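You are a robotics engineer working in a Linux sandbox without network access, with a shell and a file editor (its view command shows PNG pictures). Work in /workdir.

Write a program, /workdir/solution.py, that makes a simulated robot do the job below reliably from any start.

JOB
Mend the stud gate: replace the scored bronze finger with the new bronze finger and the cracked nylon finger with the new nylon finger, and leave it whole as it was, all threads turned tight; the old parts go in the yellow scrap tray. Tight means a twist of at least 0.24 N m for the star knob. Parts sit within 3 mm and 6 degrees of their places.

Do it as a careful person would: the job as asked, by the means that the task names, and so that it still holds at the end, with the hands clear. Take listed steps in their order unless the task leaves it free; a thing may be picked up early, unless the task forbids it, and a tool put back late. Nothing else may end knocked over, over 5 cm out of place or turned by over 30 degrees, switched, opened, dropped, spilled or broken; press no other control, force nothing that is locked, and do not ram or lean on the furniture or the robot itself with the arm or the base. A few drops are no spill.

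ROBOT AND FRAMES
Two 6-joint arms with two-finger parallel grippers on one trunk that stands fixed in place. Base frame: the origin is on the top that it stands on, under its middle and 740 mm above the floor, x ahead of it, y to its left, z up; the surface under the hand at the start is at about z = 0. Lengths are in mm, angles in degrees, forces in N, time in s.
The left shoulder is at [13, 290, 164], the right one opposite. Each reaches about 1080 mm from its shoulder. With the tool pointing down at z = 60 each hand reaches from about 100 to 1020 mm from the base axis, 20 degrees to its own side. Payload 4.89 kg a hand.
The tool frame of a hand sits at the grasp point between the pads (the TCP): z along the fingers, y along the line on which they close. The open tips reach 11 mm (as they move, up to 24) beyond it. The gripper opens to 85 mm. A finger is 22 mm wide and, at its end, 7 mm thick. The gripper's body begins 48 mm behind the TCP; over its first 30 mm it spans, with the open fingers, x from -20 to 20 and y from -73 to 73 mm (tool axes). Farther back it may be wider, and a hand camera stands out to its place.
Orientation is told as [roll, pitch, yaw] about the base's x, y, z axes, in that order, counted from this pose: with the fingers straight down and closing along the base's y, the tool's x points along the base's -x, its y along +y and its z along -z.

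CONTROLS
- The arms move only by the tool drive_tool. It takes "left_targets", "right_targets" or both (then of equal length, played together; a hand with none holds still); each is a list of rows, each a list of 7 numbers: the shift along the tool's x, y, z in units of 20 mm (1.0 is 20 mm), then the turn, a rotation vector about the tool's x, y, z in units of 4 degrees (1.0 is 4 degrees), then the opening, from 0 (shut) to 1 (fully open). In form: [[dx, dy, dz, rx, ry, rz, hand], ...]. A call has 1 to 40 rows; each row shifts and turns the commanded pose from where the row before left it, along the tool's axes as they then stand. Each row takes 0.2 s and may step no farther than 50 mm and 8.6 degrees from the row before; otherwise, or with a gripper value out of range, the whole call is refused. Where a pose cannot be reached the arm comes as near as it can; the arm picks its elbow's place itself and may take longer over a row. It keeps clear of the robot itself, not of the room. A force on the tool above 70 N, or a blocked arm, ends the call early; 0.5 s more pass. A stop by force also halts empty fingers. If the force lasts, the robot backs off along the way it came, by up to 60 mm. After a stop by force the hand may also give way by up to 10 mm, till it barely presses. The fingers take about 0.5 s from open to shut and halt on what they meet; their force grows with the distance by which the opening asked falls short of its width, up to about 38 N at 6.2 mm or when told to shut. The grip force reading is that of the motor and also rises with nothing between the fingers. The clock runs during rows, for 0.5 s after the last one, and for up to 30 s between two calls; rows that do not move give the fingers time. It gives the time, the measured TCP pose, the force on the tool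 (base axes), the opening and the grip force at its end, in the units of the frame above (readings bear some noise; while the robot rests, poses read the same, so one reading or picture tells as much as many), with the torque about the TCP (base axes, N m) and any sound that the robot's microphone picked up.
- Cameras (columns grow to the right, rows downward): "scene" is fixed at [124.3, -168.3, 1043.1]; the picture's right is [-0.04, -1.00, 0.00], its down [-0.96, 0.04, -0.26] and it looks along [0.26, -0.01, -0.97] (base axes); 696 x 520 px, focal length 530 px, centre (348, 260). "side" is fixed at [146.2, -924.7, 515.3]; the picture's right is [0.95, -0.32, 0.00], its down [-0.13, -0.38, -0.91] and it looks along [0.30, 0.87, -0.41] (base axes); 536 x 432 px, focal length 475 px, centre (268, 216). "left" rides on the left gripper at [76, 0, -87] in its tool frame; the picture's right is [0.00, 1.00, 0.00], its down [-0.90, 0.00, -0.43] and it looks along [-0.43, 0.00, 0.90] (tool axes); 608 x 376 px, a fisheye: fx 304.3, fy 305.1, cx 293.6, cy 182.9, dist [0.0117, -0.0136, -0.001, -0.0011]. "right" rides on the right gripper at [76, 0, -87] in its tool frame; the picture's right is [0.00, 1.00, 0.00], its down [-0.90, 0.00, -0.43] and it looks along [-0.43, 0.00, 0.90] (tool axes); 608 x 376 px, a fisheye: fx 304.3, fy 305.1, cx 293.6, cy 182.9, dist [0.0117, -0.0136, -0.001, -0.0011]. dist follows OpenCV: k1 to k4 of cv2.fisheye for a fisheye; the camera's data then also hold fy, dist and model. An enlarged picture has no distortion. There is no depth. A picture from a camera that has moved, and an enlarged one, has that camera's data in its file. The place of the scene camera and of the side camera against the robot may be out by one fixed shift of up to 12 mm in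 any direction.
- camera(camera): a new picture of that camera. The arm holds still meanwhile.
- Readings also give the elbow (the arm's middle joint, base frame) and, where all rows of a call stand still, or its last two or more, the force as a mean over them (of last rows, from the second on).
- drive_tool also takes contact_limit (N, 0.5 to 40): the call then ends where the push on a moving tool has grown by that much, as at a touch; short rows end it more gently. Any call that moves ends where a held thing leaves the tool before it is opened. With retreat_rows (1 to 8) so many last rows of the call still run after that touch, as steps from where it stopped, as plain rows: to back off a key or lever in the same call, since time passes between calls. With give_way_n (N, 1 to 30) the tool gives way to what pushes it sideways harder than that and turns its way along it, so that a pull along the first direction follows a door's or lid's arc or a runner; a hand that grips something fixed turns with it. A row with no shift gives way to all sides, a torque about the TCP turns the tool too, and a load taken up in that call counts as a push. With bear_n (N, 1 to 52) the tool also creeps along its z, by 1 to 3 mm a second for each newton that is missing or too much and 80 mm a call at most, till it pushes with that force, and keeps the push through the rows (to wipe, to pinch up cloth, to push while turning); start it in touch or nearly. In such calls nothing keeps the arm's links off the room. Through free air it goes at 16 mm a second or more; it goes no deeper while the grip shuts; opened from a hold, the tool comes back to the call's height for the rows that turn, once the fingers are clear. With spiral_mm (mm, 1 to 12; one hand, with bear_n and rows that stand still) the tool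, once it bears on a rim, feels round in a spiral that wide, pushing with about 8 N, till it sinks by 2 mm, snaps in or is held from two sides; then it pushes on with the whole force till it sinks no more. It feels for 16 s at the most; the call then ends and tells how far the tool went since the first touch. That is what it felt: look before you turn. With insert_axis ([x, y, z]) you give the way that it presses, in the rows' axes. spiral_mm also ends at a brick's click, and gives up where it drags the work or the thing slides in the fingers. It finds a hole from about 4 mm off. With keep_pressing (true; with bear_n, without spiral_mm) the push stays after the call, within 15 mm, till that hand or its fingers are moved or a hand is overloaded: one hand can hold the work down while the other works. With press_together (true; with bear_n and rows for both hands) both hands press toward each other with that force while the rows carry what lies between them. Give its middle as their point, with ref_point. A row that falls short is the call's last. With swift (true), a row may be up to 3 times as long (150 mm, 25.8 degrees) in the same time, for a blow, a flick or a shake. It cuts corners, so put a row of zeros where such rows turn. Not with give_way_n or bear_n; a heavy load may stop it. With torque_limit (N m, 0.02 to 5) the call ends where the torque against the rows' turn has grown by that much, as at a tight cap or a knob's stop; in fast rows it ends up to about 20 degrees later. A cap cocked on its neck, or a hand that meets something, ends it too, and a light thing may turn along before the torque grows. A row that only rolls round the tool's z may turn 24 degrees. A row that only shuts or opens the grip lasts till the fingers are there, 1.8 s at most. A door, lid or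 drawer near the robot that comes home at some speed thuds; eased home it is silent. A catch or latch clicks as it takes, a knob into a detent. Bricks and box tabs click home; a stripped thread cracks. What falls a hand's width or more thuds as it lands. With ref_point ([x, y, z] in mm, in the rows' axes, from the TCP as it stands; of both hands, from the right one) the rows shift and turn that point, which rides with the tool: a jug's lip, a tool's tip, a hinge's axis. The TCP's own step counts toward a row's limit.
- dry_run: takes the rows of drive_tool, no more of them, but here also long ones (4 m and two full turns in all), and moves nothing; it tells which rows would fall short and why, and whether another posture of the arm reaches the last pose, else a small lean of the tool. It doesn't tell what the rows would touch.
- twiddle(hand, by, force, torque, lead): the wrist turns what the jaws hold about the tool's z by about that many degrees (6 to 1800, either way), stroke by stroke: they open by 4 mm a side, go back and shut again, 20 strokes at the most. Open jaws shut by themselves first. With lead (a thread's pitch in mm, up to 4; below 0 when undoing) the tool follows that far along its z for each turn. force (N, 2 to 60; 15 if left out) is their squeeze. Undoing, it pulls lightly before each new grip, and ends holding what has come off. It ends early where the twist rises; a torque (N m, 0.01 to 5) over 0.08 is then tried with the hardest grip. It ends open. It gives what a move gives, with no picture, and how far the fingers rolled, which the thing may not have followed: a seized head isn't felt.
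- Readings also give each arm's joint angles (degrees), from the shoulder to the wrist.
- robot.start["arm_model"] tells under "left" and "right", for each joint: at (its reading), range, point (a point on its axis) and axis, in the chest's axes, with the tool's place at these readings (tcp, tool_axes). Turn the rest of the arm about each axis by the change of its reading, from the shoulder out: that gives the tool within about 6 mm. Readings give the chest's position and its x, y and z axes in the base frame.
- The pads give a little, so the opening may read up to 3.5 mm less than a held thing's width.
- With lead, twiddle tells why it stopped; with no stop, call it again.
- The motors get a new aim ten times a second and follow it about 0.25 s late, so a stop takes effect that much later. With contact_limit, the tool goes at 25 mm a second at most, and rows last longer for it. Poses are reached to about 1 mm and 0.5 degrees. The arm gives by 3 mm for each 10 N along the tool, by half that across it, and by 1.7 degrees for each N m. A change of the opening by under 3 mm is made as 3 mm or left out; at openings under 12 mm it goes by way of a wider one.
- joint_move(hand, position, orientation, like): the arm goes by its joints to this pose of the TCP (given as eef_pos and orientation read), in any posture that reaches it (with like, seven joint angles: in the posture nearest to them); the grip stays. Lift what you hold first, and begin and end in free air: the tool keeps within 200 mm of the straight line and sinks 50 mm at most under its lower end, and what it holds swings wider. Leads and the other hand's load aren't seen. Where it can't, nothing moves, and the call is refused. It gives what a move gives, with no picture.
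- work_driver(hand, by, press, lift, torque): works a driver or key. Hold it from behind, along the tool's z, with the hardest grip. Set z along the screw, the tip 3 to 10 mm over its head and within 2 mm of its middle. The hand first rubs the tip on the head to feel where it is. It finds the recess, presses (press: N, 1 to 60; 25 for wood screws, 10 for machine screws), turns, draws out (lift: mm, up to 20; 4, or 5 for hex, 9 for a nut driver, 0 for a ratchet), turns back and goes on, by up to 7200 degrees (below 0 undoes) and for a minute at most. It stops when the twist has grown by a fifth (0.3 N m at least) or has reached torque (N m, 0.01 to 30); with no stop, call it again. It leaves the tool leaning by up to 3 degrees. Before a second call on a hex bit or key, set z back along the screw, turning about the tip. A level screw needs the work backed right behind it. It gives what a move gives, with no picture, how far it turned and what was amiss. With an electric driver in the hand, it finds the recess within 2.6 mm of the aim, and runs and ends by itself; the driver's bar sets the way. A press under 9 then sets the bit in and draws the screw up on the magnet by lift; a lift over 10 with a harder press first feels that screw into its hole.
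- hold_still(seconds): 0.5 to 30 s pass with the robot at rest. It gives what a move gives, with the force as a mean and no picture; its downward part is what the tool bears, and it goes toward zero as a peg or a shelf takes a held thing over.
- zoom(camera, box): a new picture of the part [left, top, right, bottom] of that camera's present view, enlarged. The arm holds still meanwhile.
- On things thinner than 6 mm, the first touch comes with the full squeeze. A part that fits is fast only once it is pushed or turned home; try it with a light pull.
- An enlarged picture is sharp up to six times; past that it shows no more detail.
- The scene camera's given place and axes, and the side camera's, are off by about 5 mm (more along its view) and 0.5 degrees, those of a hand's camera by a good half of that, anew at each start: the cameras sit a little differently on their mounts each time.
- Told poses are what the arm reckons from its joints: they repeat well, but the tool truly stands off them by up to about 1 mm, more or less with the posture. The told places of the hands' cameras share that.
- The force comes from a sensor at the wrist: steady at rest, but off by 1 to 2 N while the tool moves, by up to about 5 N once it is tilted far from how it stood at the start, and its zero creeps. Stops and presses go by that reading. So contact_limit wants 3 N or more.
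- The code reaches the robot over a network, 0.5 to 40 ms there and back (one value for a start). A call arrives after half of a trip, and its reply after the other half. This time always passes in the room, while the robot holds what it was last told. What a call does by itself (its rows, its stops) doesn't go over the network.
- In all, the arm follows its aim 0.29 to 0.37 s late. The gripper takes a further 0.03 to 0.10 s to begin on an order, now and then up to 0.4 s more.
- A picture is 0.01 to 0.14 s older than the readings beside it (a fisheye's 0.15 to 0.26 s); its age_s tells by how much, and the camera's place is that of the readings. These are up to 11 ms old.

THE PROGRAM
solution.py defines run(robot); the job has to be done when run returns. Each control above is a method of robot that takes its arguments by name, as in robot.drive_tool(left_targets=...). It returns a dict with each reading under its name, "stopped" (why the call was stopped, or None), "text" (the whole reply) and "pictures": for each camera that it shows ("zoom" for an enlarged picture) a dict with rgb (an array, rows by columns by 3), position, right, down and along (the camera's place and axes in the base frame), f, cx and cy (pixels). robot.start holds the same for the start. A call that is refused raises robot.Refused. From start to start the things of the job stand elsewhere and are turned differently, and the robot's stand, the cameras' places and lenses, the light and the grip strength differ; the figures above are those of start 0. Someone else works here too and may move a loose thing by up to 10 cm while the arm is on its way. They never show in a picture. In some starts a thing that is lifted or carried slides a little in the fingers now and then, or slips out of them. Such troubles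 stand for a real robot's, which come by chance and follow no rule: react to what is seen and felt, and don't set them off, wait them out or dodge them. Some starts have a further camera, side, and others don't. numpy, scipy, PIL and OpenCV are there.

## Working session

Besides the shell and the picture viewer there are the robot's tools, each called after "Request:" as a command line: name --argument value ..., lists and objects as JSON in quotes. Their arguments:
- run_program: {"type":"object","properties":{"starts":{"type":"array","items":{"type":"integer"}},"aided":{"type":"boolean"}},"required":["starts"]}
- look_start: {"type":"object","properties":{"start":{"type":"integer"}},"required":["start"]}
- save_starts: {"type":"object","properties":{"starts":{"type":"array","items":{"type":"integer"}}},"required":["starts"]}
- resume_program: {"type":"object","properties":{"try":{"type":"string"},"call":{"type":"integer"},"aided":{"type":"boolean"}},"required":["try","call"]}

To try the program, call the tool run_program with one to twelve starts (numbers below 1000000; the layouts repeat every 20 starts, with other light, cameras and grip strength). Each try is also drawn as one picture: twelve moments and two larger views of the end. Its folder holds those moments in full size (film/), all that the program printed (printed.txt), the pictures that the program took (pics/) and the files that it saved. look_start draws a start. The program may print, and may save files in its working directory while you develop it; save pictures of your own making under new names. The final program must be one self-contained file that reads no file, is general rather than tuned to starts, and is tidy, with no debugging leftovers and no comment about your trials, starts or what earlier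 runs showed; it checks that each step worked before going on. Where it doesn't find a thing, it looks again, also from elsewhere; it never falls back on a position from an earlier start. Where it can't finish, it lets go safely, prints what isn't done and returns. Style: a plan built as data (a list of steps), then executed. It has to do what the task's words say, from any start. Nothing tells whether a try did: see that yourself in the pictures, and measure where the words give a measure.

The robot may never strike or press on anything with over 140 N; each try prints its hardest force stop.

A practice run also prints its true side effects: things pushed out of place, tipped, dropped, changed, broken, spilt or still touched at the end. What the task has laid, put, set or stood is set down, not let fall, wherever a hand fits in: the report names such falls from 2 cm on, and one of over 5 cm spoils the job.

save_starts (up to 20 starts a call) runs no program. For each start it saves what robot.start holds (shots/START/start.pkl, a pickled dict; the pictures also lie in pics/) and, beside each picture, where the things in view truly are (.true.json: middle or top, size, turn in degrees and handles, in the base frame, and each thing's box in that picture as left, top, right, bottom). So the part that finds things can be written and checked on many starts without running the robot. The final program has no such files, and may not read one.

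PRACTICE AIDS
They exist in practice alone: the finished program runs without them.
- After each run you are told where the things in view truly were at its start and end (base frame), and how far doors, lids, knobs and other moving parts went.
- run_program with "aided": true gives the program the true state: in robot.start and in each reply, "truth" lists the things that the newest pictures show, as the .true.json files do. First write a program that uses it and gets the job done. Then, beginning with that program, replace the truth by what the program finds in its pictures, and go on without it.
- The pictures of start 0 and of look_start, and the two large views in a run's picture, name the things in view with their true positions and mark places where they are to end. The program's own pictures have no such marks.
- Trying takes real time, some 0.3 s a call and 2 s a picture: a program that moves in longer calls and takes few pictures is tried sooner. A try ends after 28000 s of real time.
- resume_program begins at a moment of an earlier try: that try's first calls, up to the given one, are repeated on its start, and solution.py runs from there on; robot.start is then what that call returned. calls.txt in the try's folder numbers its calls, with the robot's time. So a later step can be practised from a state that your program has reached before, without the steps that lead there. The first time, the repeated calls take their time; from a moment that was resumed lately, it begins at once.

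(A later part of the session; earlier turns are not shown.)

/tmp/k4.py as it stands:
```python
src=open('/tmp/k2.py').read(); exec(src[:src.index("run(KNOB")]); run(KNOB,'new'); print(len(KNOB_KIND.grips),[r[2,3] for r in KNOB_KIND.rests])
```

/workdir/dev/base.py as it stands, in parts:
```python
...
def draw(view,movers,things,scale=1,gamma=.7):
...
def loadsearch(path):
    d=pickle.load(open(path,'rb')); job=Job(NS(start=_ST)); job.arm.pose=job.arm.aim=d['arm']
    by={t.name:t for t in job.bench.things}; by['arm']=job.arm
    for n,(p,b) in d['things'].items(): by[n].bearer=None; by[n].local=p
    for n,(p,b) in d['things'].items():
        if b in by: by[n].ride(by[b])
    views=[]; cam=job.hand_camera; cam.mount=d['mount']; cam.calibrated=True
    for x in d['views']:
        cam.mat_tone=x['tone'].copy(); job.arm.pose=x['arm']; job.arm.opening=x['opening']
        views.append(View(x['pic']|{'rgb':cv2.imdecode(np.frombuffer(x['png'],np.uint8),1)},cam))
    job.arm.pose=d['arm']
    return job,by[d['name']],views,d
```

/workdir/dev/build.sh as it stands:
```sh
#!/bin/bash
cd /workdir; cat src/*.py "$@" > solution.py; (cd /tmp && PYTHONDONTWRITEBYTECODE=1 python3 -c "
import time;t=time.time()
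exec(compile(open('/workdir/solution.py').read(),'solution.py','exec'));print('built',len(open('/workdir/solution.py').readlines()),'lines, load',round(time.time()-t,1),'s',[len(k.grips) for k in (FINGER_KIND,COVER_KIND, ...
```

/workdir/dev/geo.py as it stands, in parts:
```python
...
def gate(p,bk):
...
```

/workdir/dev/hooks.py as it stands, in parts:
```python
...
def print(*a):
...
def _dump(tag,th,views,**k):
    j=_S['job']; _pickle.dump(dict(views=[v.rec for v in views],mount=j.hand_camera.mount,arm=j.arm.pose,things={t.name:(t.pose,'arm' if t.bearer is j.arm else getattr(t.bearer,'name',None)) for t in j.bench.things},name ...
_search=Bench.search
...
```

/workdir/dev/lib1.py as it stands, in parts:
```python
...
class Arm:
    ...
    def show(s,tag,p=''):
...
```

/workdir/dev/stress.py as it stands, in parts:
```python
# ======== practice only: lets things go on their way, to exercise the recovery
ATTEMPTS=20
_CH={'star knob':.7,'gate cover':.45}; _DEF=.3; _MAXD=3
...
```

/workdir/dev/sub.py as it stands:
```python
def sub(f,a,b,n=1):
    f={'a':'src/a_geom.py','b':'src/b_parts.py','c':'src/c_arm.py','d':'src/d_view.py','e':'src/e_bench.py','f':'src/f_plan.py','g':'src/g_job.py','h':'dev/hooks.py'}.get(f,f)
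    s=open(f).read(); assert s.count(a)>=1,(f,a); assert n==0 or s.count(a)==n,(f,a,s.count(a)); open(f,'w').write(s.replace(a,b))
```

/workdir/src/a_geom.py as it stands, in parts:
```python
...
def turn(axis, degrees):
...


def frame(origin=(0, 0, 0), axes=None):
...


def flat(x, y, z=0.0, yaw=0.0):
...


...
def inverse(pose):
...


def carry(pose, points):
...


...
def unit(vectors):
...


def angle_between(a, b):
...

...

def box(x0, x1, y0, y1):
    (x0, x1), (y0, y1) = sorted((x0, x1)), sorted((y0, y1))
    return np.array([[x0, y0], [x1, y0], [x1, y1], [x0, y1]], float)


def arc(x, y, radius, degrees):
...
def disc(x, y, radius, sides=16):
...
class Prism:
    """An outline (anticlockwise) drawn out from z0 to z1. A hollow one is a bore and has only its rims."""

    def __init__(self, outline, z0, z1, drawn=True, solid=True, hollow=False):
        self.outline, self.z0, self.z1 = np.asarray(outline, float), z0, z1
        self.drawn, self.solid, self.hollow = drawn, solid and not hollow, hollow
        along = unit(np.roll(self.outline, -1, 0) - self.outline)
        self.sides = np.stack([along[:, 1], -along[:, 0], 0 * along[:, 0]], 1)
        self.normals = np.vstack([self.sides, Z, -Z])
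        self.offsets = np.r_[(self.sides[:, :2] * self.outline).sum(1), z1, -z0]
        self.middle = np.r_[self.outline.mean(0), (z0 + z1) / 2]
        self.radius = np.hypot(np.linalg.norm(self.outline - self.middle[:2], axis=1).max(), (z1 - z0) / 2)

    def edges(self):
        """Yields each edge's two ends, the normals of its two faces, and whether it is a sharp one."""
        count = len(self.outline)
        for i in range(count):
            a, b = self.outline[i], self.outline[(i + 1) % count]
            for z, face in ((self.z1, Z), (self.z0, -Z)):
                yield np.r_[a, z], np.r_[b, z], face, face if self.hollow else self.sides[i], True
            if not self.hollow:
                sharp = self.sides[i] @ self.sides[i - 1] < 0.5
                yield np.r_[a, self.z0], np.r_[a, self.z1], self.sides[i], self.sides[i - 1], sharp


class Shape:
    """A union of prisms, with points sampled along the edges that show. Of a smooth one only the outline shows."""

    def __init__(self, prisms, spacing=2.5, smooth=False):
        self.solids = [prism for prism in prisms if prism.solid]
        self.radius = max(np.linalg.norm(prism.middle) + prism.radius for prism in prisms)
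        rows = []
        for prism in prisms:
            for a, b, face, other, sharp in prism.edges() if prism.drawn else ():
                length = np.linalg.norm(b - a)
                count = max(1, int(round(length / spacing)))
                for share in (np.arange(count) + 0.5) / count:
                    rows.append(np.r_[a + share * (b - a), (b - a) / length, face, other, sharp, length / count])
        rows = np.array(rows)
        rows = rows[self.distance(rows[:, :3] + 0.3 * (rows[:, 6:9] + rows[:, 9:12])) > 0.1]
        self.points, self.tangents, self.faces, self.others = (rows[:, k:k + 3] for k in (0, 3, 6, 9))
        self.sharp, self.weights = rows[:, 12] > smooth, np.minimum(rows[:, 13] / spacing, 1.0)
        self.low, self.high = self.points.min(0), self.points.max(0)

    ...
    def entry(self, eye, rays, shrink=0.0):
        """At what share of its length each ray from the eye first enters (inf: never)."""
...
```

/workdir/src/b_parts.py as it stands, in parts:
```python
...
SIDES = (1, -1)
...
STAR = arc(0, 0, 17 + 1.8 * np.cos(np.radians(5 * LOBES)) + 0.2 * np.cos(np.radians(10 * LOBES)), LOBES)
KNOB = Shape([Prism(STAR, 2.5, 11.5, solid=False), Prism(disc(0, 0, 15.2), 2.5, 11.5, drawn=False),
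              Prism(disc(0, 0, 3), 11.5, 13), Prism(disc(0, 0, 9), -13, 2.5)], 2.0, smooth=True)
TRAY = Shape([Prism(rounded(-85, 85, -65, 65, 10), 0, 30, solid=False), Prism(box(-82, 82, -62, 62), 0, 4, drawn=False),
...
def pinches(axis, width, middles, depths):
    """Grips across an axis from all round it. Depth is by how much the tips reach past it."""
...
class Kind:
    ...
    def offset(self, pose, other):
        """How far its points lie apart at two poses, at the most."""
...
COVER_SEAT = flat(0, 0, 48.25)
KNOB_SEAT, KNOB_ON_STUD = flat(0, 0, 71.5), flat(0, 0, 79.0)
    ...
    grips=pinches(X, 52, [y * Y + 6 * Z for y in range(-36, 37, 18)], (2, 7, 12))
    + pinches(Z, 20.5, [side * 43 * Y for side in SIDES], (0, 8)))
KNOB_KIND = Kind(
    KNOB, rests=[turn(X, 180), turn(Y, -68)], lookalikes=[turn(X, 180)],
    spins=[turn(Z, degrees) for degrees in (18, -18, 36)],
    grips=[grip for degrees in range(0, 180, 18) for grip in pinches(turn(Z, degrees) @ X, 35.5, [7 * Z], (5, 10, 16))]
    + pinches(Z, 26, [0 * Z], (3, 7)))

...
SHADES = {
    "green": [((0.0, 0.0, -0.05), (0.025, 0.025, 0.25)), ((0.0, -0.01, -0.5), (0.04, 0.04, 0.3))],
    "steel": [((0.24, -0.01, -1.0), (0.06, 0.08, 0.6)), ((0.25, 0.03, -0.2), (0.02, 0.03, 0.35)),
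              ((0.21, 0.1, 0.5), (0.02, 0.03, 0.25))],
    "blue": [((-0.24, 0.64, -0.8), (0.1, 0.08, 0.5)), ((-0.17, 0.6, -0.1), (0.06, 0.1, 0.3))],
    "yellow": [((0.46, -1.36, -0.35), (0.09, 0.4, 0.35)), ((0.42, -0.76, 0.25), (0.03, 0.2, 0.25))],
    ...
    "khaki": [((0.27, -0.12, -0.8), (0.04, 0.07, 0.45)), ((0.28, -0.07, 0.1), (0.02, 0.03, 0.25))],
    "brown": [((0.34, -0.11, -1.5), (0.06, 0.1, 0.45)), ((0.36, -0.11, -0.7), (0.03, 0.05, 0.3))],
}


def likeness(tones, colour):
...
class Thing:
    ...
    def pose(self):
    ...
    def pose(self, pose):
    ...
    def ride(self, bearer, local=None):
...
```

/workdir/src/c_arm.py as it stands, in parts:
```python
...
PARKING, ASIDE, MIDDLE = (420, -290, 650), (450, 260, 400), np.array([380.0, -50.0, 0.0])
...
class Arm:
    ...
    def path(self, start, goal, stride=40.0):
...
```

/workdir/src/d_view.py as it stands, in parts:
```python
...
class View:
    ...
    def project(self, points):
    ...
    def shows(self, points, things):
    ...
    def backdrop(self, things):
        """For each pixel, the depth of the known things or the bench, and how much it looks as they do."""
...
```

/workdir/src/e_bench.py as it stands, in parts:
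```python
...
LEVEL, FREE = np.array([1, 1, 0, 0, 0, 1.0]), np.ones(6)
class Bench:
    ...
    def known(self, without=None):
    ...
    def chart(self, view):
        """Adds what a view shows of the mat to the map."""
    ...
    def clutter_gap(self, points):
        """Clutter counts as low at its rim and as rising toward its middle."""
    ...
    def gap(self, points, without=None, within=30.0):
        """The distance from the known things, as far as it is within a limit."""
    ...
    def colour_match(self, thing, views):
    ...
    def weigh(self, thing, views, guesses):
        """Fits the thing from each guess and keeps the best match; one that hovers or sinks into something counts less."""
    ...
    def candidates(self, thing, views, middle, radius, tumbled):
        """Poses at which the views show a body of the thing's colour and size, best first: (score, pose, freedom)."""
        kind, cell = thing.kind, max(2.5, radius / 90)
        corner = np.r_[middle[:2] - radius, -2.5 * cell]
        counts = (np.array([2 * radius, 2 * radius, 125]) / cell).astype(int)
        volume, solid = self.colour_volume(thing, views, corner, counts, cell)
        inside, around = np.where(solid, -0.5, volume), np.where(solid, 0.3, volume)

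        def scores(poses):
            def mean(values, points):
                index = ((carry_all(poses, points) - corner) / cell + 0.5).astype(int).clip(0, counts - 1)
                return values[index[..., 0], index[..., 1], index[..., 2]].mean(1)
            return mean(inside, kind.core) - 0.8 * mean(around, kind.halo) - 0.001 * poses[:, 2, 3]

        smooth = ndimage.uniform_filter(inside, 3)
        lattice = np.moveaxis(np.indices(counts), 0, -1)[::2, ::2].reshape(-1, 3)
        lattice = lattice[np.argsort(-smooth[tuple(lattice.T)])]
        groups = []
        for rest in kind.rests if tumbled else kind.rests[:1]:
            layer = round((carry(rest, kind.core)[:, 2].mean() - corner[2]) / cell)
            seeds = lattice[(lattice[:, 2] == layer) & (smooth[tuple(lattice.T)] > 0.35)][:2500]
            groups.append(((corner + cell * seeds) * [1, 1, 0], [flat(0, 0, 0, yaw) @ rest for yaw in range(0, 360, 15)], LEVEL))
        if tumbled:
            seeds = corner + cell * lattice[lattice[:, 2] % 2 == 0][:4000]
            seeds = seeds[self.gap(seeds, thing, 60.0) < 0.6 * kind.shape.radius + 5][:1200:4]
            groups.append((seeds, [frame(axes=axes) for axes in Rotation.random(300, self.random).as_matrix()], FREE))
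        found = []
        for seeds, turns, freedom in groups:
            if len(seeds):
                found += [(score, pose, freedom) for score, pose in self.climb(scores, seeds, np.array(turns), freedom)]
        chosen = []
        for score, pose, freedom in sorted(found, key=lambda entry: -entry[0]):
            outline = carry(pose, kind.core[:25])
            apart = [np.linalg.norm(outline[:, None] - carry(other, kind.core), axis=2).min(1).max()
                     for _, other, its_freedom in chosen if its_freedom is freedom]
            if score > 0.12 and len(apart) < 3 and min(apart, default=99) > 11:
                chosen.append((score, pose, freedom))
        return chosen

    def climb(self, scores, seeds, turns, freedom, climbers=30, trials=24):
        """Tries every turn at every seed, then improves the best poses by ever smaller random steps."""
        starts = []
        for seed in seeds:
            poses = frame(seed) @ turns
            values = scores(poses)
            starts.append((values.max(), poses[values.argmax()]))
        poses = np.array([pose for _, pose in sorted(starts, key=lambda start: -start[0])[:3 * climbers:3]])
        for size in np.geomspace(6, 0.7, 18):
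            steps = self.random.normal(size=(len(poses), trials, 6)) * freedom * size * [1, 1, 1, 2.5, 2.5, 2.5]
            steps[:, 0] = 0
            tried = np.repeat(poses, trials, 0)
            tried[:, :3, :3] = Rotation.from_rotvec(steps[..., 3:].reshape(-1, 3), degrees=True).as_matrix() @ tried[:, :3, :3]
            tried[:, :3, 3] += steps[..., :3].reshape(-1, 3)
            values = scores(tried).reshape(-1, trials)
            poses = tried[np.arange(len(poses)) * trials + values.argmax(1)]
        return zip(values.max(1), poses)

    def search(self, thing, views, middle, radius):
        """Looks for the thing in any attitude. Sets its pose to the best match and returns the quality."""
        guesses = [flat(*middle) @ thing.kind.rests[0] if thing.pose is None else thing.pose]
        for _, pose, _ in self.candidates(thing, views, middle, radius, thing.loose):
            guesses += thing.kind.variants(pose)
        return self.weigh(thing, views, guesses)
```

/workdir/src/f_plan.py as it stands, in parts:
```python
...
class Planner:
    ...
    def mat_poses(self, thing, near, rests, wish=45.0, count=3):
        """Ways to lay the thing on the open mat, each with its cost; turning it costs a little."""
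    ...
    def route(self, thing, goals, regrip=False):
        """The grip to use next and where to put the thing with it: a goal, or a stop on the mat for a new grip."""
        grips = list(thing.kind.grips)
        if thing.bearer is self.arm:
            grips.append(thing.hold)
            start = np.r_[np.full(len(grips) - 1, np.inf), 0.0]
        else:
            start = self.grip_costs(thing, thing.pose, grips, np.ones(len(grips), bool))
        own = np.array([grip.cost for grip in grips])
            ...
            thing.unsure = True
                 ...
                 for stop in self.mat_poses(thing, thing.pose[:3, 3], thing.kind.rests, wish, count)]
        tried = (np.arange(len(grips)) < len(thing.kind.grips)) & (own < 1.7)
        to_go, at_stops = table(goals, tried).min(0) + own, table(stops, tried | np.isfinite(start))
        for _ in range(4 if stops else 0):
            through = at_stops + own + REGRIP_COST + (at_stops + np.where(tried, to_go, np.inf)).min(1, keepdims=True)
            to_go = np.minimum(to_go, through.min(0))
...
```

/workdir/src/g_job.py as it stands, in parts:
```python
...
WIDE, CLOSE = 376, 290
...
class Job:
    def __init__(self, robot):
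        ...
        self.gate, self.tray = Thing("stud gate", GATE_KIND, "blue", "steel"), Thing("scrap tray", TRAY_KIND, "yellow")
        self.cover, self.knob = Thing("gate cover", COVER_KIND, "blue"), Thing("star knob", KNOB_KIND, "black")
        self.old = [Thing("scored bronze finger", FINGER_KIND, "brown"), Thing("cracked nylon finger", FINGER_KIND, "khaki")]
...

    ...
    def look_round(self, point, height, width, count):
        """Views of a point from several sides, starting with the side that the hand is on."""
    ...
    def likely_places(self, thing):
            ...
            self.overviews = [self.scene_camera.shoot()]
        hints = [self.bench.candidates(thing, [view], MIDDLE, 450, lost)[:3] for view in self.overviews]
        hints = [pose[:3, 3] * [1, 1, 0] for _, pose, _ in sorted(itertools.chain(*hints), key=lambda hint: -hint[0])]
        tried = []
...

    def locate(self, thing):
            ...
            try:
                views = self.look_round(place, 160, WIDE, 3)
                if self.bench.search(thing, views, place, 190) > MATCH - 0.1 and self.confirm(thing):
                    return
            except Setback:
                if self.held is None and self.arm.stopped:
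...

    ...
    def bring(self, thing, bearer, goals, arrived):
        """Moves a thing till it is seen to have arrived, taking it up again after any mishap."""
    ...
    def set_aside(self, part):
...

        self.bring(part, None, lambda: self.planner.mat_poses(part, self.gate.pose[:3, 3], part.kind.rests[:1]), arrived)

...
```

View /tmp/m.jpg

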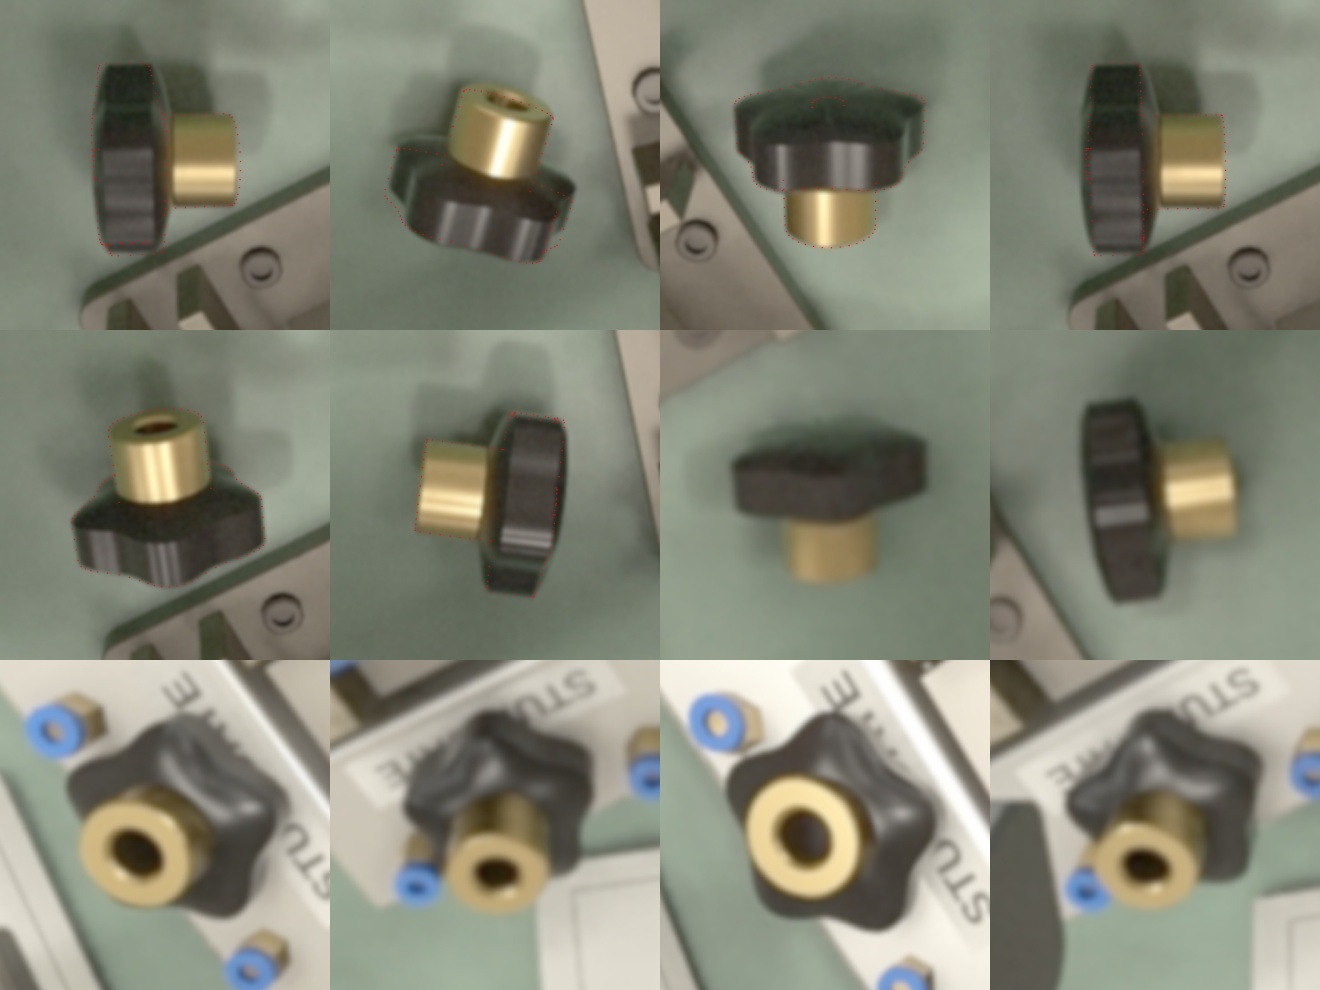

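```bash
cd /workdir; cat > /tmp/e4.py <<'EOF'
exec(open('dev/sub.py').read())
sub('a','''    """A union of prisms, with points sampled along the edges that show. Of a smooth one only the outline shows."""

    def __init__(self, prisms, spacing=2.5, smooth=False):''','''    """A union of prisms, with points sampled along the edges that show."""

    def __init__(self, prisms, spacing=2.5):''')
sub('a','rows[:, 12] > smooth,','rows[:, 12] > 0,')
sub('a','''    """An outline (anticlockwise) drawn out from z0 to z1. A hollow one is a bore and has only its rims."""

    def __init__(self, outline, z0, z1, drawn=True, solid=True, hollow=False):''','''    """An outline (anticlockwise) drawn out from z0 to z1. A hollow one is a bore; a smooth one has rounded rims."""

    def __init__(self, outline, z0, z1, drawn=True, solid=True, hollow=False, smooth=False):''')
sub('a','self.drawn, self.solid, self.hollow = drawn, solid and not hollow, hollow','self.drawn, self.solid, self.hollow, self.smooth = drawn, solid and not hollow, hollow, smooth')
sub('a','face if self.hollow else self.sides[i], True','face if self.hollow else self.sides[i], not self.smooth')
sub('b','''KNOB = Shape([Prism(STAR, 2.5, 11.5, solid=False), Prism(disc(0, 0, 15.2), 2.5, 11.5, drawn=False),
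              Prism(disc(0, 0, 3), 11.5, 13), Prism(disc(0, 0, 9), -13, 2.5)], 2.0, smooth=True)''',
'''KNOB = Shape([Prism(STAR, 2.5, 11.5, solid=False, smooth=True), Prism(disc(0, 0, 15.2), 2.5, 11.5, drawn=False),
              Prism(disc(0, 0, 6), 11.5, 13, smooth=True), Prism(disc(0, 0, 8.8), -13, 2.5),
              Prism(disc(0, 0, 4), -13, 2.5, hollow=True)], 2.0)''')
sub('b','rests=[turn(X, 180), turn(Y, -68)]','rests=[turn(X, 180), turn(Y, 90) @ turn(Z, 18)]')
sub('b','''((0.34, -0.11, -1.5), (0.06, 0.1, 0.45)), ((0.36, -0.11, -0.7), (0.03, 0.05, 0.3))],
}
''','''((0.34, -0.11, -1.5), (0.06, 0.1, 0.45)), ((0.36, -0.11, -0.7), (0.03, 0.05, 0.3))],
}
SHADES["black and brass"] = SHADES["black"] + SHADES["gold"]
''')
sub('g','KNOB_KIND, "black")','KNOB_KIND, "black and brass")')
sub('h',"mount=j.hand_camera.mount,arm","mount=j.hand_camera.mount,open=np.packbits(j.bench.open),arm")
EOF
python3 /tmp/e4.py; cat dev/research.py; cat > dev/research.py <<'EOF'
exec(open('/workdir/dev/base.py').read())
ims=[]
for f in [a for a in sys.argv[1:] if a[0]!='-']:
    job,th,views,d=loadsearch(f); t0=time.time(); t=d['truth']
    q=job.bench.search(th,views,d['middle'],d['radius']) if 'middle' in d else job.bench.weigh(th,views,d['guesses'])
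    print(f[-19:],th.name,f'q={q:.2f} col={job.bench.colour_match(th,views):.2f} d',th.pose[:3,3]-t['centre'],'tilt',round(angle_between(th.pose[:3,2],Z)),t['tilt'],'off',np.round(np.linalg.norm((d.get('middle',th.pose[:3,3])-t['centre'])[:2])),f'{time.time()-t0:.1f}s')
    if '-v' in sys.argv: ims.append(np.hstack([cv2.resize(draw(v,[th],job.bench.known()),(450,450)) for v in (views*3)[:3]]))
if ims: cv2.imwrite('/tmp/m.jpg',np.vstack(ims))
EOF
python3 dev/research.py runs/022_start12/search{081,099,105,254,272}.pkl runs/022_start12/look{085,109,276}.pkl runs/022_start13/search{081,100,110,137}.pkl runs/022_start17/search081.pkl;  python3 /tmp/k4.py
```

```text
exec(open('/workdir/dev/base.py').read())
ims=[]
for f in sys.argv[1:]:
    for seed in range(2):
        job,th,views,d=loadsearch(f); job.bench.random=np.random.default_rng(seed); t=time.time()
        q=job.bench.search(th,views,d['middle'],d['radius']); tr=d['truth'] or {}
        print(f[5:],th.name,f'{q:.2f}',th.pose[:3,3],round(heading(th.pose[:3,0])),th.pose[2,:3],'true',tr.get('centre'),tr.get('yaw',0)+90,tr.get('tilt'),f'{time.time()-t:.1f}s')
    for v in views[:3]:
        u=v.project(th.pose[:3,3]).astype(int).clip(100,508); ims.append(draw(v,[th],job.bench.known(),2)[2*u[1]-200:2*u[1]+200,2*u[0]-200:2*u[0]+200])
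n=3 if len(ims)<=6 else 6
while len(ims)%n: ims.append(ims[0]*0)
im=np.vstack([np.hstack(ims[i:i+n]) for i in range(0,len(ims),n)]); cv2.imwrite('/tmp/m.jpg',cv2.resize(im,None,fx=.7,fy=.7,interpolation=cv2.INTER_AREA))
art12/search081.pkl star knob q=0.86 col=0.79 d [0.39 0.79 1.07] tilt 90 90 off 29.0 5.2s
art12/search099.pkl star knob q=0.57 col=0.73 d [1.23 1.47 3.11] tilt 74 90 off 145.0 4.8s
art12/search105.pkl star knob q=0.83 col=0.73 d [0.64 0.72 1.44] tilt 91 90 off 49.0 5.5s
art12/search254.pkl star knob q=0.51 col=0.68 d [-0.96 -1.46 -4.  ] tilt 0 90 off 37.0 3.7s
art12/search272.pkl star knob q=0.81 col=0.76 d [0.65 0.91 1.07] tilt 90 90 off 146.0 5.2s
start12/look085.pkl star knob q=0.67 col=0.78 d [0.19 1.32 1.52] tilt 80 90 off 1.0 0.5s
start12/look109.pkl star knob q=0.77 col=0.74 d [0.01 1.26 1.98] tilt 91 90 off 1.0 0.5s
start12/look276.pkl star knob q=0.78 col=0.81 d [ 0.43  1.24 -0.12] tilt 90 90 off 1.0 0.5s
art13/search081.pkl star knob q=0.91 col=0.84 d [0.39 0.98 0.03] tilt 179 180 off 91.0 4.7s
art13/search100.pkl star knob q=0.47 col=0.64 d [ 93.91  46.43 -46.  ] tilt 180 180 off 85.0 4.0s
art13/search110.pkl star knob q=0.91 col=0.87 d [ 1.28  1.21 -0.42] tilt 180 180 off 217.0 4.4s
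art13/search137.pkl star knob q=0.41 col=0.72 d [154.08  59.72 -46.  ] tilt 0 180 off 89.0 5.3s
art17/search081.pkl star knob q=0.51 col=0.72 d [180.62 -34.33 -59.  ] tilt 0 0 off 3.0 6.0s
new q min 0.72 med 0.80 err sd [0.48 0.91 0.38] max [1.18 1.67 1.12]
  H0 [0.77 0.64 0.78 0.78 0.8  0.58 0.78 0.78 0.77 0.87 0.8  0.74 0.66 0.88] 
  ex [ 0.93 -0.21 -0.07 -1.04 -0.75  1.97 -0.04  0.64 -0.13  0.14  1.93  1.06  3.3  -0.11] 
  H1 [0.84 0.72 0.78 0.78 0.86 0.81 0.81 0.8  0.84 0.87 0.84 0.75 0.8  0.89] 
  ex [ 1.27 -1.63  0.06 -1.57 -0.61  0.72 -0.48  1.27  1.11  0.6   1.28  0.38  0.7   0.1 ]
1536 [np.float64(13.0), np.float64(13.0), np.float64(18.07007380960792)]
```

```bash
cd /workdir; cat > /tmp/s1.py <<'EOF'
exec(open('dev/base.py').read())
ims=[]
for f in ['17/search081','13/search100','13/search137','12/search254']:
    job,th,views,d=loadsearch('runs/022_start'+f+'.pkl'); c=np.array(d['truth']['centre'],float); B=job.bench
    print(f,c,d['truth']['tilt'])
    for s,p,fr in B.candidates(th,views,d['middle'],d['radius'],True): print('   ',round(s,2),p[:3,3],round(angle_between(p[:3,2],Z)),'free' if fr is FREE else 'level')
    row=[]
    for v in views:
        depth,usual=v.backdrop([o for o in B.known(th)]); a=likeness(v.tones,th.colour); m=a/(a+usual+.01)
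        im=draw(v,[],[]); u=v.project(c).astype(int); cv2.circle(im,tuple(u.tolist()),35,(0,0,255),1)
        mm=cv2.cvtColor(np.uint8(m*255),cv2.COLOR_GRAY2BGR); cv2.circle(mm,tuple(u.tolist()),35,(0,0,255),1)
        row+= [cv2.resize(im,(260,260),interpolation=cv2.INTER_AREA),cv2.resize(mm,(260,260),interpolation=cv2.INTER_AREA)]
    ims.append(np.hstack(row))
cv2.imwrite('/tmp/m.jpg',np.vstack(ims))
EOF
python3 /tmp/s1.py
```

```text
17/search081 [ 311. -174.   72.] 0
    0.55 [ 308.5  -173.16   81.14] 92 free
    0.54 [ 313.79 -172.6    74.32] 112 free
    0.33 [ 494.35 -211.72   13.  ] 0 level
    0.29 [ 364.71 -326.39   16.  ] 71 free
    0.29 [ 499.44 -208.27   13.  ] 180 level
    0.28 [ 500.65 -177.65   18.07] 90 level
13/search100 [400. -83.  59.] 180
    0.4 [398.52 -78.06  58.36] 89 free
    0.34 [507.79 -38.46  13.  ] 180 level
    0.33 [517.09 -15.57  13.  ] 180 level
    0.31 [498.  -39.2  13. ] 0 level
13/search137 [400. -83.  59.] 180
    0.39 [557.06 -25.57  13.  ] 180 level
    0.37 [551.78 -27.29  13.  ] 0 level
    0.35 [486.79 -60.75  13.  ] 0 level
    0.24 [400.16 -82.11  63.85] 71 free
    0.24 [399.35 -84.04  59.48] 83 free
    0.23 [ 418.35 -317.76   28.7 ] 134 free
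12/search254 [236. -25.  17.] 90
    0.57 [236.6  -26.95  23.43] 69 free
    0.51 [237.68 -28.29  18.07] 90 level
    0.34 [239.35 -19.67  13.  ] 180 level
    0.2 [457.03 -28.88  13.  ] 0 level
```

View /tmp/m.jpg

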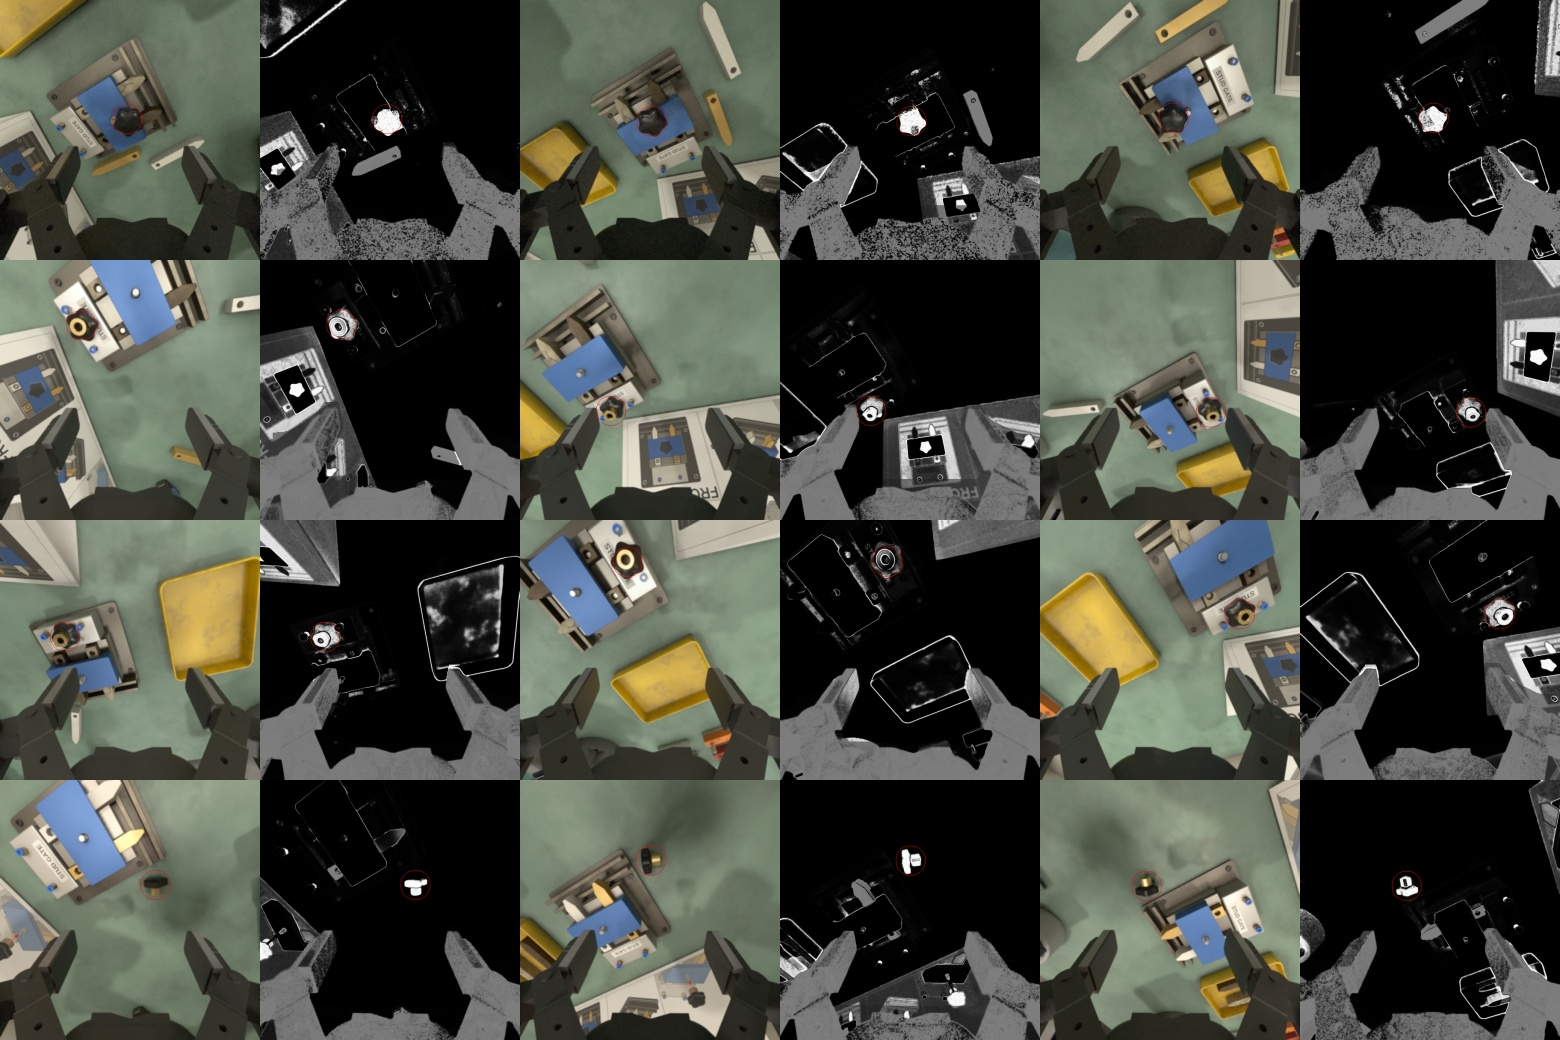

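```bash
cd /workdir; cat > /tmp/e5.py <<'EOF'
exec(open('dev/sub.py').read())
s=open('src/e_bench.py').read()
i=s.index("        smooth = ndimage.uniform_filter(inside, 3)"); j=s.index("    def climb(")
s=s[:i]+'''        smooth = ndimage.uniform_filter(inside, 3)
        lattice = np.moveaxis(np.indices(counts), 0, -1)[::2, ::2].reshape(-1, 3)
        lattice = lattice[np.argsort(-smooth[tuple(lattice.T)])]
        lattice = lattice[smooth[tuple(lattice.T)] > 0.35]
        spots = corner + cell * lattice
        tops = corner[2] + cell * (0.5 + (solid * np.arange(counts[2])).max(2)[lattice[:, 0], lattice[:, 1]])
        tops = (tops + (tops > 1)) * tumbled
        possible = self.clutter_gap(spots * [1, 1, 0]) > (-15 if thing.loose else -np.inf)
        groups = []
        for rest in kind.rests if tumbled else kind.rests[:1]:
            resting = possible & (abs(spots[:, 2] - tops - carry(rest, kind.core)[:, 2].mean()) <= cell / 2)
            seeds = np.c_[spots[:, :2], tops][resting][:2500]
            groups.append((seeds, [flat(0, 0, 0, yaw) @ rest for yaw in range(0, 360, 15)], LEVEL))
        if tumbled:
            seeds = spots[possible & (lattice[:, 2] % 2 == 0)][:4000]
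            seeds = seeds[self.gap(seeds, thing, 60.0) < 0.6 * kind.shape.radius + 5][:1200:4]
            groups.append((seeds, [frame(axes=axes) for axes in Rotation.random(300, self.random).as_matrix()], FREE))
        found = []
        for seeds, turns, freedom in groups:
            chosen = []
            for score, pose in self.climb(scores, seeds, np.array(turns), freedom) if len(seeds) else ():
                if len(chosen) < 3 and all(kind.offset(pose, other) > 16 for _, other in chosen):
                    chosen.append((score, pose))
            found += chosen
        found.sort(key=lambda entry: -entry[0])
        return [(score, pose) for score, pose in found if score > max(0.12, 0.5 * found[0][0])]

'''+s[j:]
open('src/e_bench.py','w').write(s)
sub('e','best first: (score, pose, freedom)."""','best first, each after its score."""')
sub('e','        return zip(values.max(1), poses)','        return sorted(zip(values.max(1), poses), key=lambda entry: -entry[0])')
sub('e','for _, pose, _ in self.candidates(','for _, pose in self.candidates(')
sub('g','''        hints = [self.bench.candidates(thing, [view], MIDDLE, 450, lost)[:3] for view in self.overviews]
        hints = [pose[:3, 3] * [1, 1, 0] for _, pose, _ in''','''        hints = [self.bench.candidates(thing, [view], MIDDLE, 450, lost) for view in self.overviews]
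        hints = [pose[:3, 3] * [1, 1, 0] for _, pose in''')
sub('g','''                views = self.look_round(place, 160, WIDE, 3)
''','''                views = self.look_round(place, 160, WIDE, 3)
                for view in views if self.hand_camera.calibrated else ():
                    self.bench.chart(view)
''')
s=open('dev/base.py').read().replace("    job.arm.pose=d['arm']\n    return","""    job.arm.pose=d['arm']; B=job.bench
    B.open=np.unpackbits(d['open'])[:B.open.size].reshape(B.open.shape)>0 if 'open' in d else cv2.imread(path[:path.rindex('/')]+'/map.png',0)[::-1,::-1]>0
    for v in views: B.chart(v)
    return""")
open('dev/base.py','w').write(s)
EOF
python3 /tmp/e5.py; python3 dev/research.py runs/022_start12/search{081,099,105,254,272}.pkl runs/022_start13/search{081,100,110,137}.pkl runs/022_start1[78]/search*.pkl
```

```text
art12/search081.pkl star knob q=0.86 col=0.80 d [0.39 0.79 1.07] tilt 90 90 off 29.0 7.9s
art12/search099.pkl star knob q=0.88 col=0.70 d [0.9  0.48 1.07] tilt 90 90 off 145.0 7.6s
art12/search105.pkl star knob q=0.84 col=0.71 d [0.74 0.46 1.07] tilt 90 90 off 49.0 8.1s
art12/search254.pkl star knob q=0.75 col=0.80 d [0.36 0.93 1.07] tilt 90 90 off 37.0 7.7s
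art12/search272.pkl star knob q=0.81 col=0.76 d [0.65 0.91 1.07] tilt 90 90 off 146.0 7.4s
art13/search081.pkl star knob q=0.91 col=0.80 d [0.38 0.96 0.03] tilt 179 180 off 91.0 9.4s
art13/search100.pkl star knob q=0.88 col=0.80 d [ 0.54  0.98 -0.22] tilt 179 180 off 85.0 10.1s
art13/search110.pkl star knob q=0.70 col=0.82 d [-21.34   9.93   4.63] tilt 87 180 off 217.0 5.9s
art13/search137.pkl star knob q=0.89 col=0.68 d [0.41 1.28 0.1 ] tilt 179 180 off 89.0 7.3s
art17/search081.pkl star knob q=0.79 col=0.95 d [-0.99  1.28 -0.44] tilt 1 0 off 3.0 11.9s
art17/search120.pkl gate cover q=0.75 col=0.97 d [-1.24  0.45  0.25] tilt 0 0 off 14.0 4.8s
art17/search146.pkl scored bronze finger q=0.90 col=0.91 d [-0.5   1.44  0.  ] tilt 0 0 off 35.0 6.1s
art17/search242.pkl gate cover q=0.82 col=0.94 d [-0.47  1.27 -0.4 ] tilt 37 36 off 61.0 5.3s
art17/search264.pkl gate cover q=0.86 col=0.91 d [ 2.25 -0.54 -6.75] tilt 180 167 off 160.0 5.1s
art18/search101.pkl gate cover q=0.89 col=0.92 d [-1.36 -0.    0.25] tilt 180 180 off 82.0 5.3s
```

```bash
cd /workdir; cat > dev/chain.py <<'EOF'
exec(open('/workdir/dev/base.py').read())
# usage: chain.py kind rest n [dump]
which,rests,n=sys.argv[1],[int(x) for x in sys.argv[2].split(',')],int(sys.argv[3])
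job,_,_,d=loadsearch(sys.argv[4] if len(sys.argv)>4 else 'runs/022_start12/look276.pkl'); B,P=job.bench,job.planner
job.knob.ride(None); job.knob.pose=flat(*(job.gate.pose[:2,3]+[60,190]),13)
th={'knob':job.knob,'cover':job.cover,'finger':job.new[0]}[which]
if which!='knob': job.cover.ride(None); job.cover.pose=flat(*(job.gate.pose[:2,3]+[150,260]),10.25)
if which=='knob': goals=[(job.gate.pose@KNOB_ON_STUD@flat(0,0,0,yaw),abs(yaw)/300) for yaw in range(-180,180,30)]
else:
    seat=COVER_SEAT if which=='cover' else inverse(job.gate.pose)@th.pose
    goals=[(job.gate.pose@seat@twin,3.0*k) for k,twin in enumerate(th.kind.symmetries)]
r=np.random.default_rng(1)
for k in rests:
  out=[]
  for trial in range(n):
    th.ride(None)
    while True:
        th.pose=flat(*(job.gate.pose[:2,3]+r.uniform([-170,-130],[170,220])),0,r.uniform(0,360))@th.kind.rests[k]
        pts=carry(th.pose,th.kind.bulk); g=B.gap(pts,th,60.).min()
        if g>0.5 and B.clutter_gap(pts).min()>0 and B.gap(pts*[1,1,0]+3*Z,th).min()>0: break
    p0=th.pose; t0=time.time(); steps=[]
    try:
        for hop in range(6):
            grip,place=P.route(th,goals); steps.append(f'{angle_between(-Z,(th.pose@grip.pose)[:3,2]):.0f}/{angle_between(-Z,(place@grip.pose)[:3,2]):.0f}')
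            th.pose=place
            if any(place is p for p,_ in goals): break
        else: steps.append('LOOP')
    except Setback as e: steps.append('FAIL:'+str(e)[12:22]+str(np.round(inverse(job.gate.pose)@p0)[:2,3])+f'g{g:.0f}')
    out.append(' '.join(steps)+f' ({time.time()-t0:.0f}s)')
  print(which,k,' | '.join(out),flush=True)
EOF
(python3 dev/chain.py knob 1,2 8 > /tmp/o1 &  python3 dev/chain.py cover 1,2,4 6 > /tmp/o2; wait); cat /tmp/o1 /tmp/o2
```

```text
knob 1 FAIL:way to tur[  4. 203.]g60 (4s) | FAIL:way to tur[111.  13.]g3 (4s) | FAIL:way to mov[-161.  133.]g60 (0s) | FAIL:way to tur[-58. 146.]g53 (4s) | FAIL:way to tur[-101.  -38.]g3 (2s) | FAIL:way to tur[-157.   55.]g59 (3s) | FAIL:way to tur[-149.   94.]g56 (3s) | FAIL:way to tur[-120.  157.]g60 (3s)
knob 2 FAIL:way to mov[-105. -102.]g21 (0s) | 45/45 0/0 (4s) | 45/45 0/0 (4s) | 45/45 0/0 (3s) | 35/60 0/0 (4s) | 35/60 0/0 (4s) | 30/60 0/0 (3s) | 45/45 0/0 (4s)
cover 1 FAIL:way to mov[-161.  133.]g49 (0s) | FAIL:way to tur[-58. 146.]g34 (1s) | FAIL:way to tur[-157.   55.]g44 (1s) | FAIL:way to tur[-149.   94.]g28 (1s) | FAIL:way to tur[-120.  157.]g40 (1s) | FAIL:way to tur[123. 177.]g23 (1s)
cover 2 15/15 30/60 (1s) | 45/45 (0s) | 15/15 30/60 (1s) | 30/60 (0s) | 30/60 (0s) | 30/60 (0s)
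cover 4 60/30 30/60 (1s) | 45/45 30/60 (1s) | 30/60 30/60 (1s) | 30/60 30/60 (2s) | 30/60 30/60 (1s) | 30/60 30/60 (2s)
```

```bash
cd /workdir; cat > /tmp/e6.py <<'EOF'
exec(open('dev/sub.py').read())
sub('b','''    + pinches(Z, 20.5, [side''','''    + pinches(X, 52, [side * 43 * Y - 2 * Z for side in SIDES], (1, 6)) + pinches(Z, 20.5, [side''')
sub('b','''    grips=[grip for degrees in range(0, 180, 18) for grip in pinches(turn(Z, degrees) @ X, 35.5, [7 * Z], (5, 10, 16))]
    + pinches(Z, 26, [0 * Z], (3, 7)))''','''    grips=[grip for across in arc(0, 0, 1, np.arange(0, 180, 18)) for grip in
           pinches(np.r_[across, 0], 35.5, [7 * Z], (5, 10, 16)) + pinches(np.r_[across, 0], 17.6, [-10 * Z], (0, 5))]
    + pinches(Z, 26, [0 * Z], (3, 7)))''')
sub('f','''        tried = (np.arange(len(grips)) < len(thing.kind.grips)) & (own < 1.7)
        to_go, at_stops = table(goals, tried).min(0) + own, table(stops, tried | np.isfinite(start))
''','''        fresh = np.arange(len(grips)) < len(thing.kind.grips)
        to_go, at_stops = table(goals, fresh).min(0) + own, table(stops, fresh | np.isfinite(start))
''')
sub('f','np.where(tried, to_go, np.inf)','np.where(fresh, to_go, np.inf)')
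EOF
python3 /tmp/e6.py; dev/build.sh; (python3 dev/chain.py knob 1 8 > /tmp/o1 &  (python3 dev/chain.py cover 1 8;  python3 dev/chain.py finger 1,2,4 3) > /tmp/o2; wait); cat /tmp/o1 /tmp/o2
```

```text
built 1276 lines, load 1.8 s [2210, 884, 2056] 129
knob 1 45/45 45/45 0/0 (13s) | 0/0 45/45 45/45 0/0 (22s) | 45/45 45/45 0/0 (13s) | 45/48 45/45 0/0 (12s) | 45/48 45/45 0/0 (7s) | 45/45 60/30 0/0 (8s) | 0/0 45/45 60/30 0/0 (11s) | 30/60 45/45 0/0 (11s)
cover 1 30/30 45/45 30/60 (7s) | 45/45 30/60 (4s) | 45/45 30/60 (3s) | 45/45 30/60 (4s) | 45/45 30/60 (4s) | 45/45 30/60 (5s) | 45/45 30/60 (4s) | 45/45 30/60 (3s)
finger 1 0/0 (0s) | 0/0 (0s) | 0/0 (0s)
finger 2 45/45 45/45 (7s) | 45/45 45/45 (5s) | 0/0 45/45 45/45 (13s)
finger 4 45/45 (0s) | FAIL:way to mov[-105. -102.]g26 (0s) | 45/45 (0s)
```

```bash
cd /workdir; python3 dev/research.py -v runs/022_start17/search264.pkl runs/022_start17/look268.pkl; grep -c . runs/022_start17/log.txt; grep "star knob" runs/022_start17/log.txt | tail -2 | cut -c1-150
```

```text
art17/search264.pkl gate cover q=0.86 col=0.91 d [ 2.25 -0.54 -6.75] tilt 180 167 off 160.0 4.7s
start17/look268.pkl gate cover q=0.83 col=0.91 d [ 1.57 -0.46 -6.75] tilt 180 167 off 2.0 0.1s
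201
 374.1 #98  >>> Done: unscrew the star knob and set it aside
 721.5 #302  >>> Stopped: the gate cover could not be brought to its place. Not done: put the cover back; screw the star knob on tight; see that the s
```

View /tmp/m.jpg

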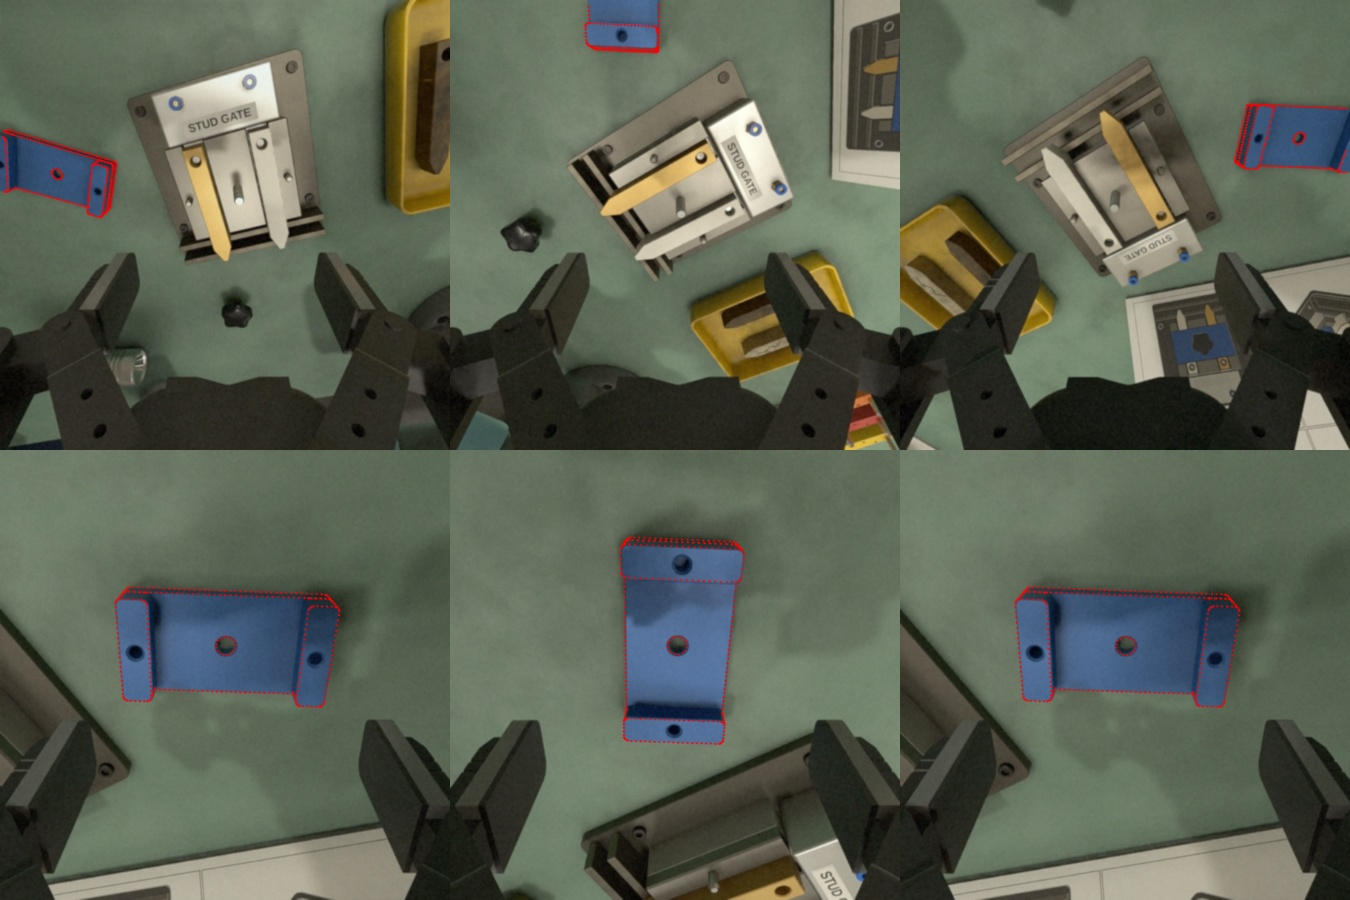

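```bash
cd /workdir; cat > /tmp/e7.py <<'EOF'
exec(open('dev/sub.py').read())
sub('g','''        hints = [self.bench.candidates(thing, [view], MIDDLE, 450, lost) for view in self.overviews]
        hints = [pose[:3, 3] * [1, 1, 0] for _, pose in sorted(itertools.chain(*hints), key=lambda hint: -hint[0])]
        tried = []
        for place in hints + [np.array([x, y, 0.0]) for y in (0, 170, -170, 340, -340) for x in (380, 200)]:
            if all(np.linalg.norm(place - other) > 70 for other in tried):
                tried.append(place)
                yield place
''','''        hints = [hint for view in self.overviews for hint in self.bench.candidates(thing, [view], MIDDLE, 450, lost)]
        hints = spread([pose[:3, 3] * [1, 1, 0] for _, pose in sorted(hints, key=lambda hint: -hint[0])], 70)[:4]
        yield from spread(hints + [np.array([x, y, 0.0]) for y in (0, 170, -170, 340, -340) for x in (380, 200, 560)], 70)
''')
sub('a','''def box(x0''','''def spread(points, distance):
    """The points, without those that lie near an earlier one."""
    kept = []
    for point in points:
        if all(np.linalg.norm(point - other) > distance for other in kept):
            kept.append(point)
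    return kept


def box(x0''')
sub('g','''        self.bring(part, None, lambda: self.planner.mat_poses(part, self.gate.pose[:3, 3], part.kind.rests[:1]), arrived)''',
'''        beside = self.gate.pose[:3, 3] + 90 * unit((ASIDE - self.gate.pose[:3, 3]) * [1, 1, 0])
        self.bring(part, None, lambda: self.planner.mat_poses(part, beside, part.kind.rests[:1]), arrived)''')
EOF
python3 /tmp/e7.py; sed -i 's/^ATTEMPTS=20/ATTEMPTS=14/' dev/stress.py; dev/build.sh dev/hooks.py dev/stress.py
```

```text
0 built 1397 lines, load 1.8 s [2210, 884, 2056] 129
```

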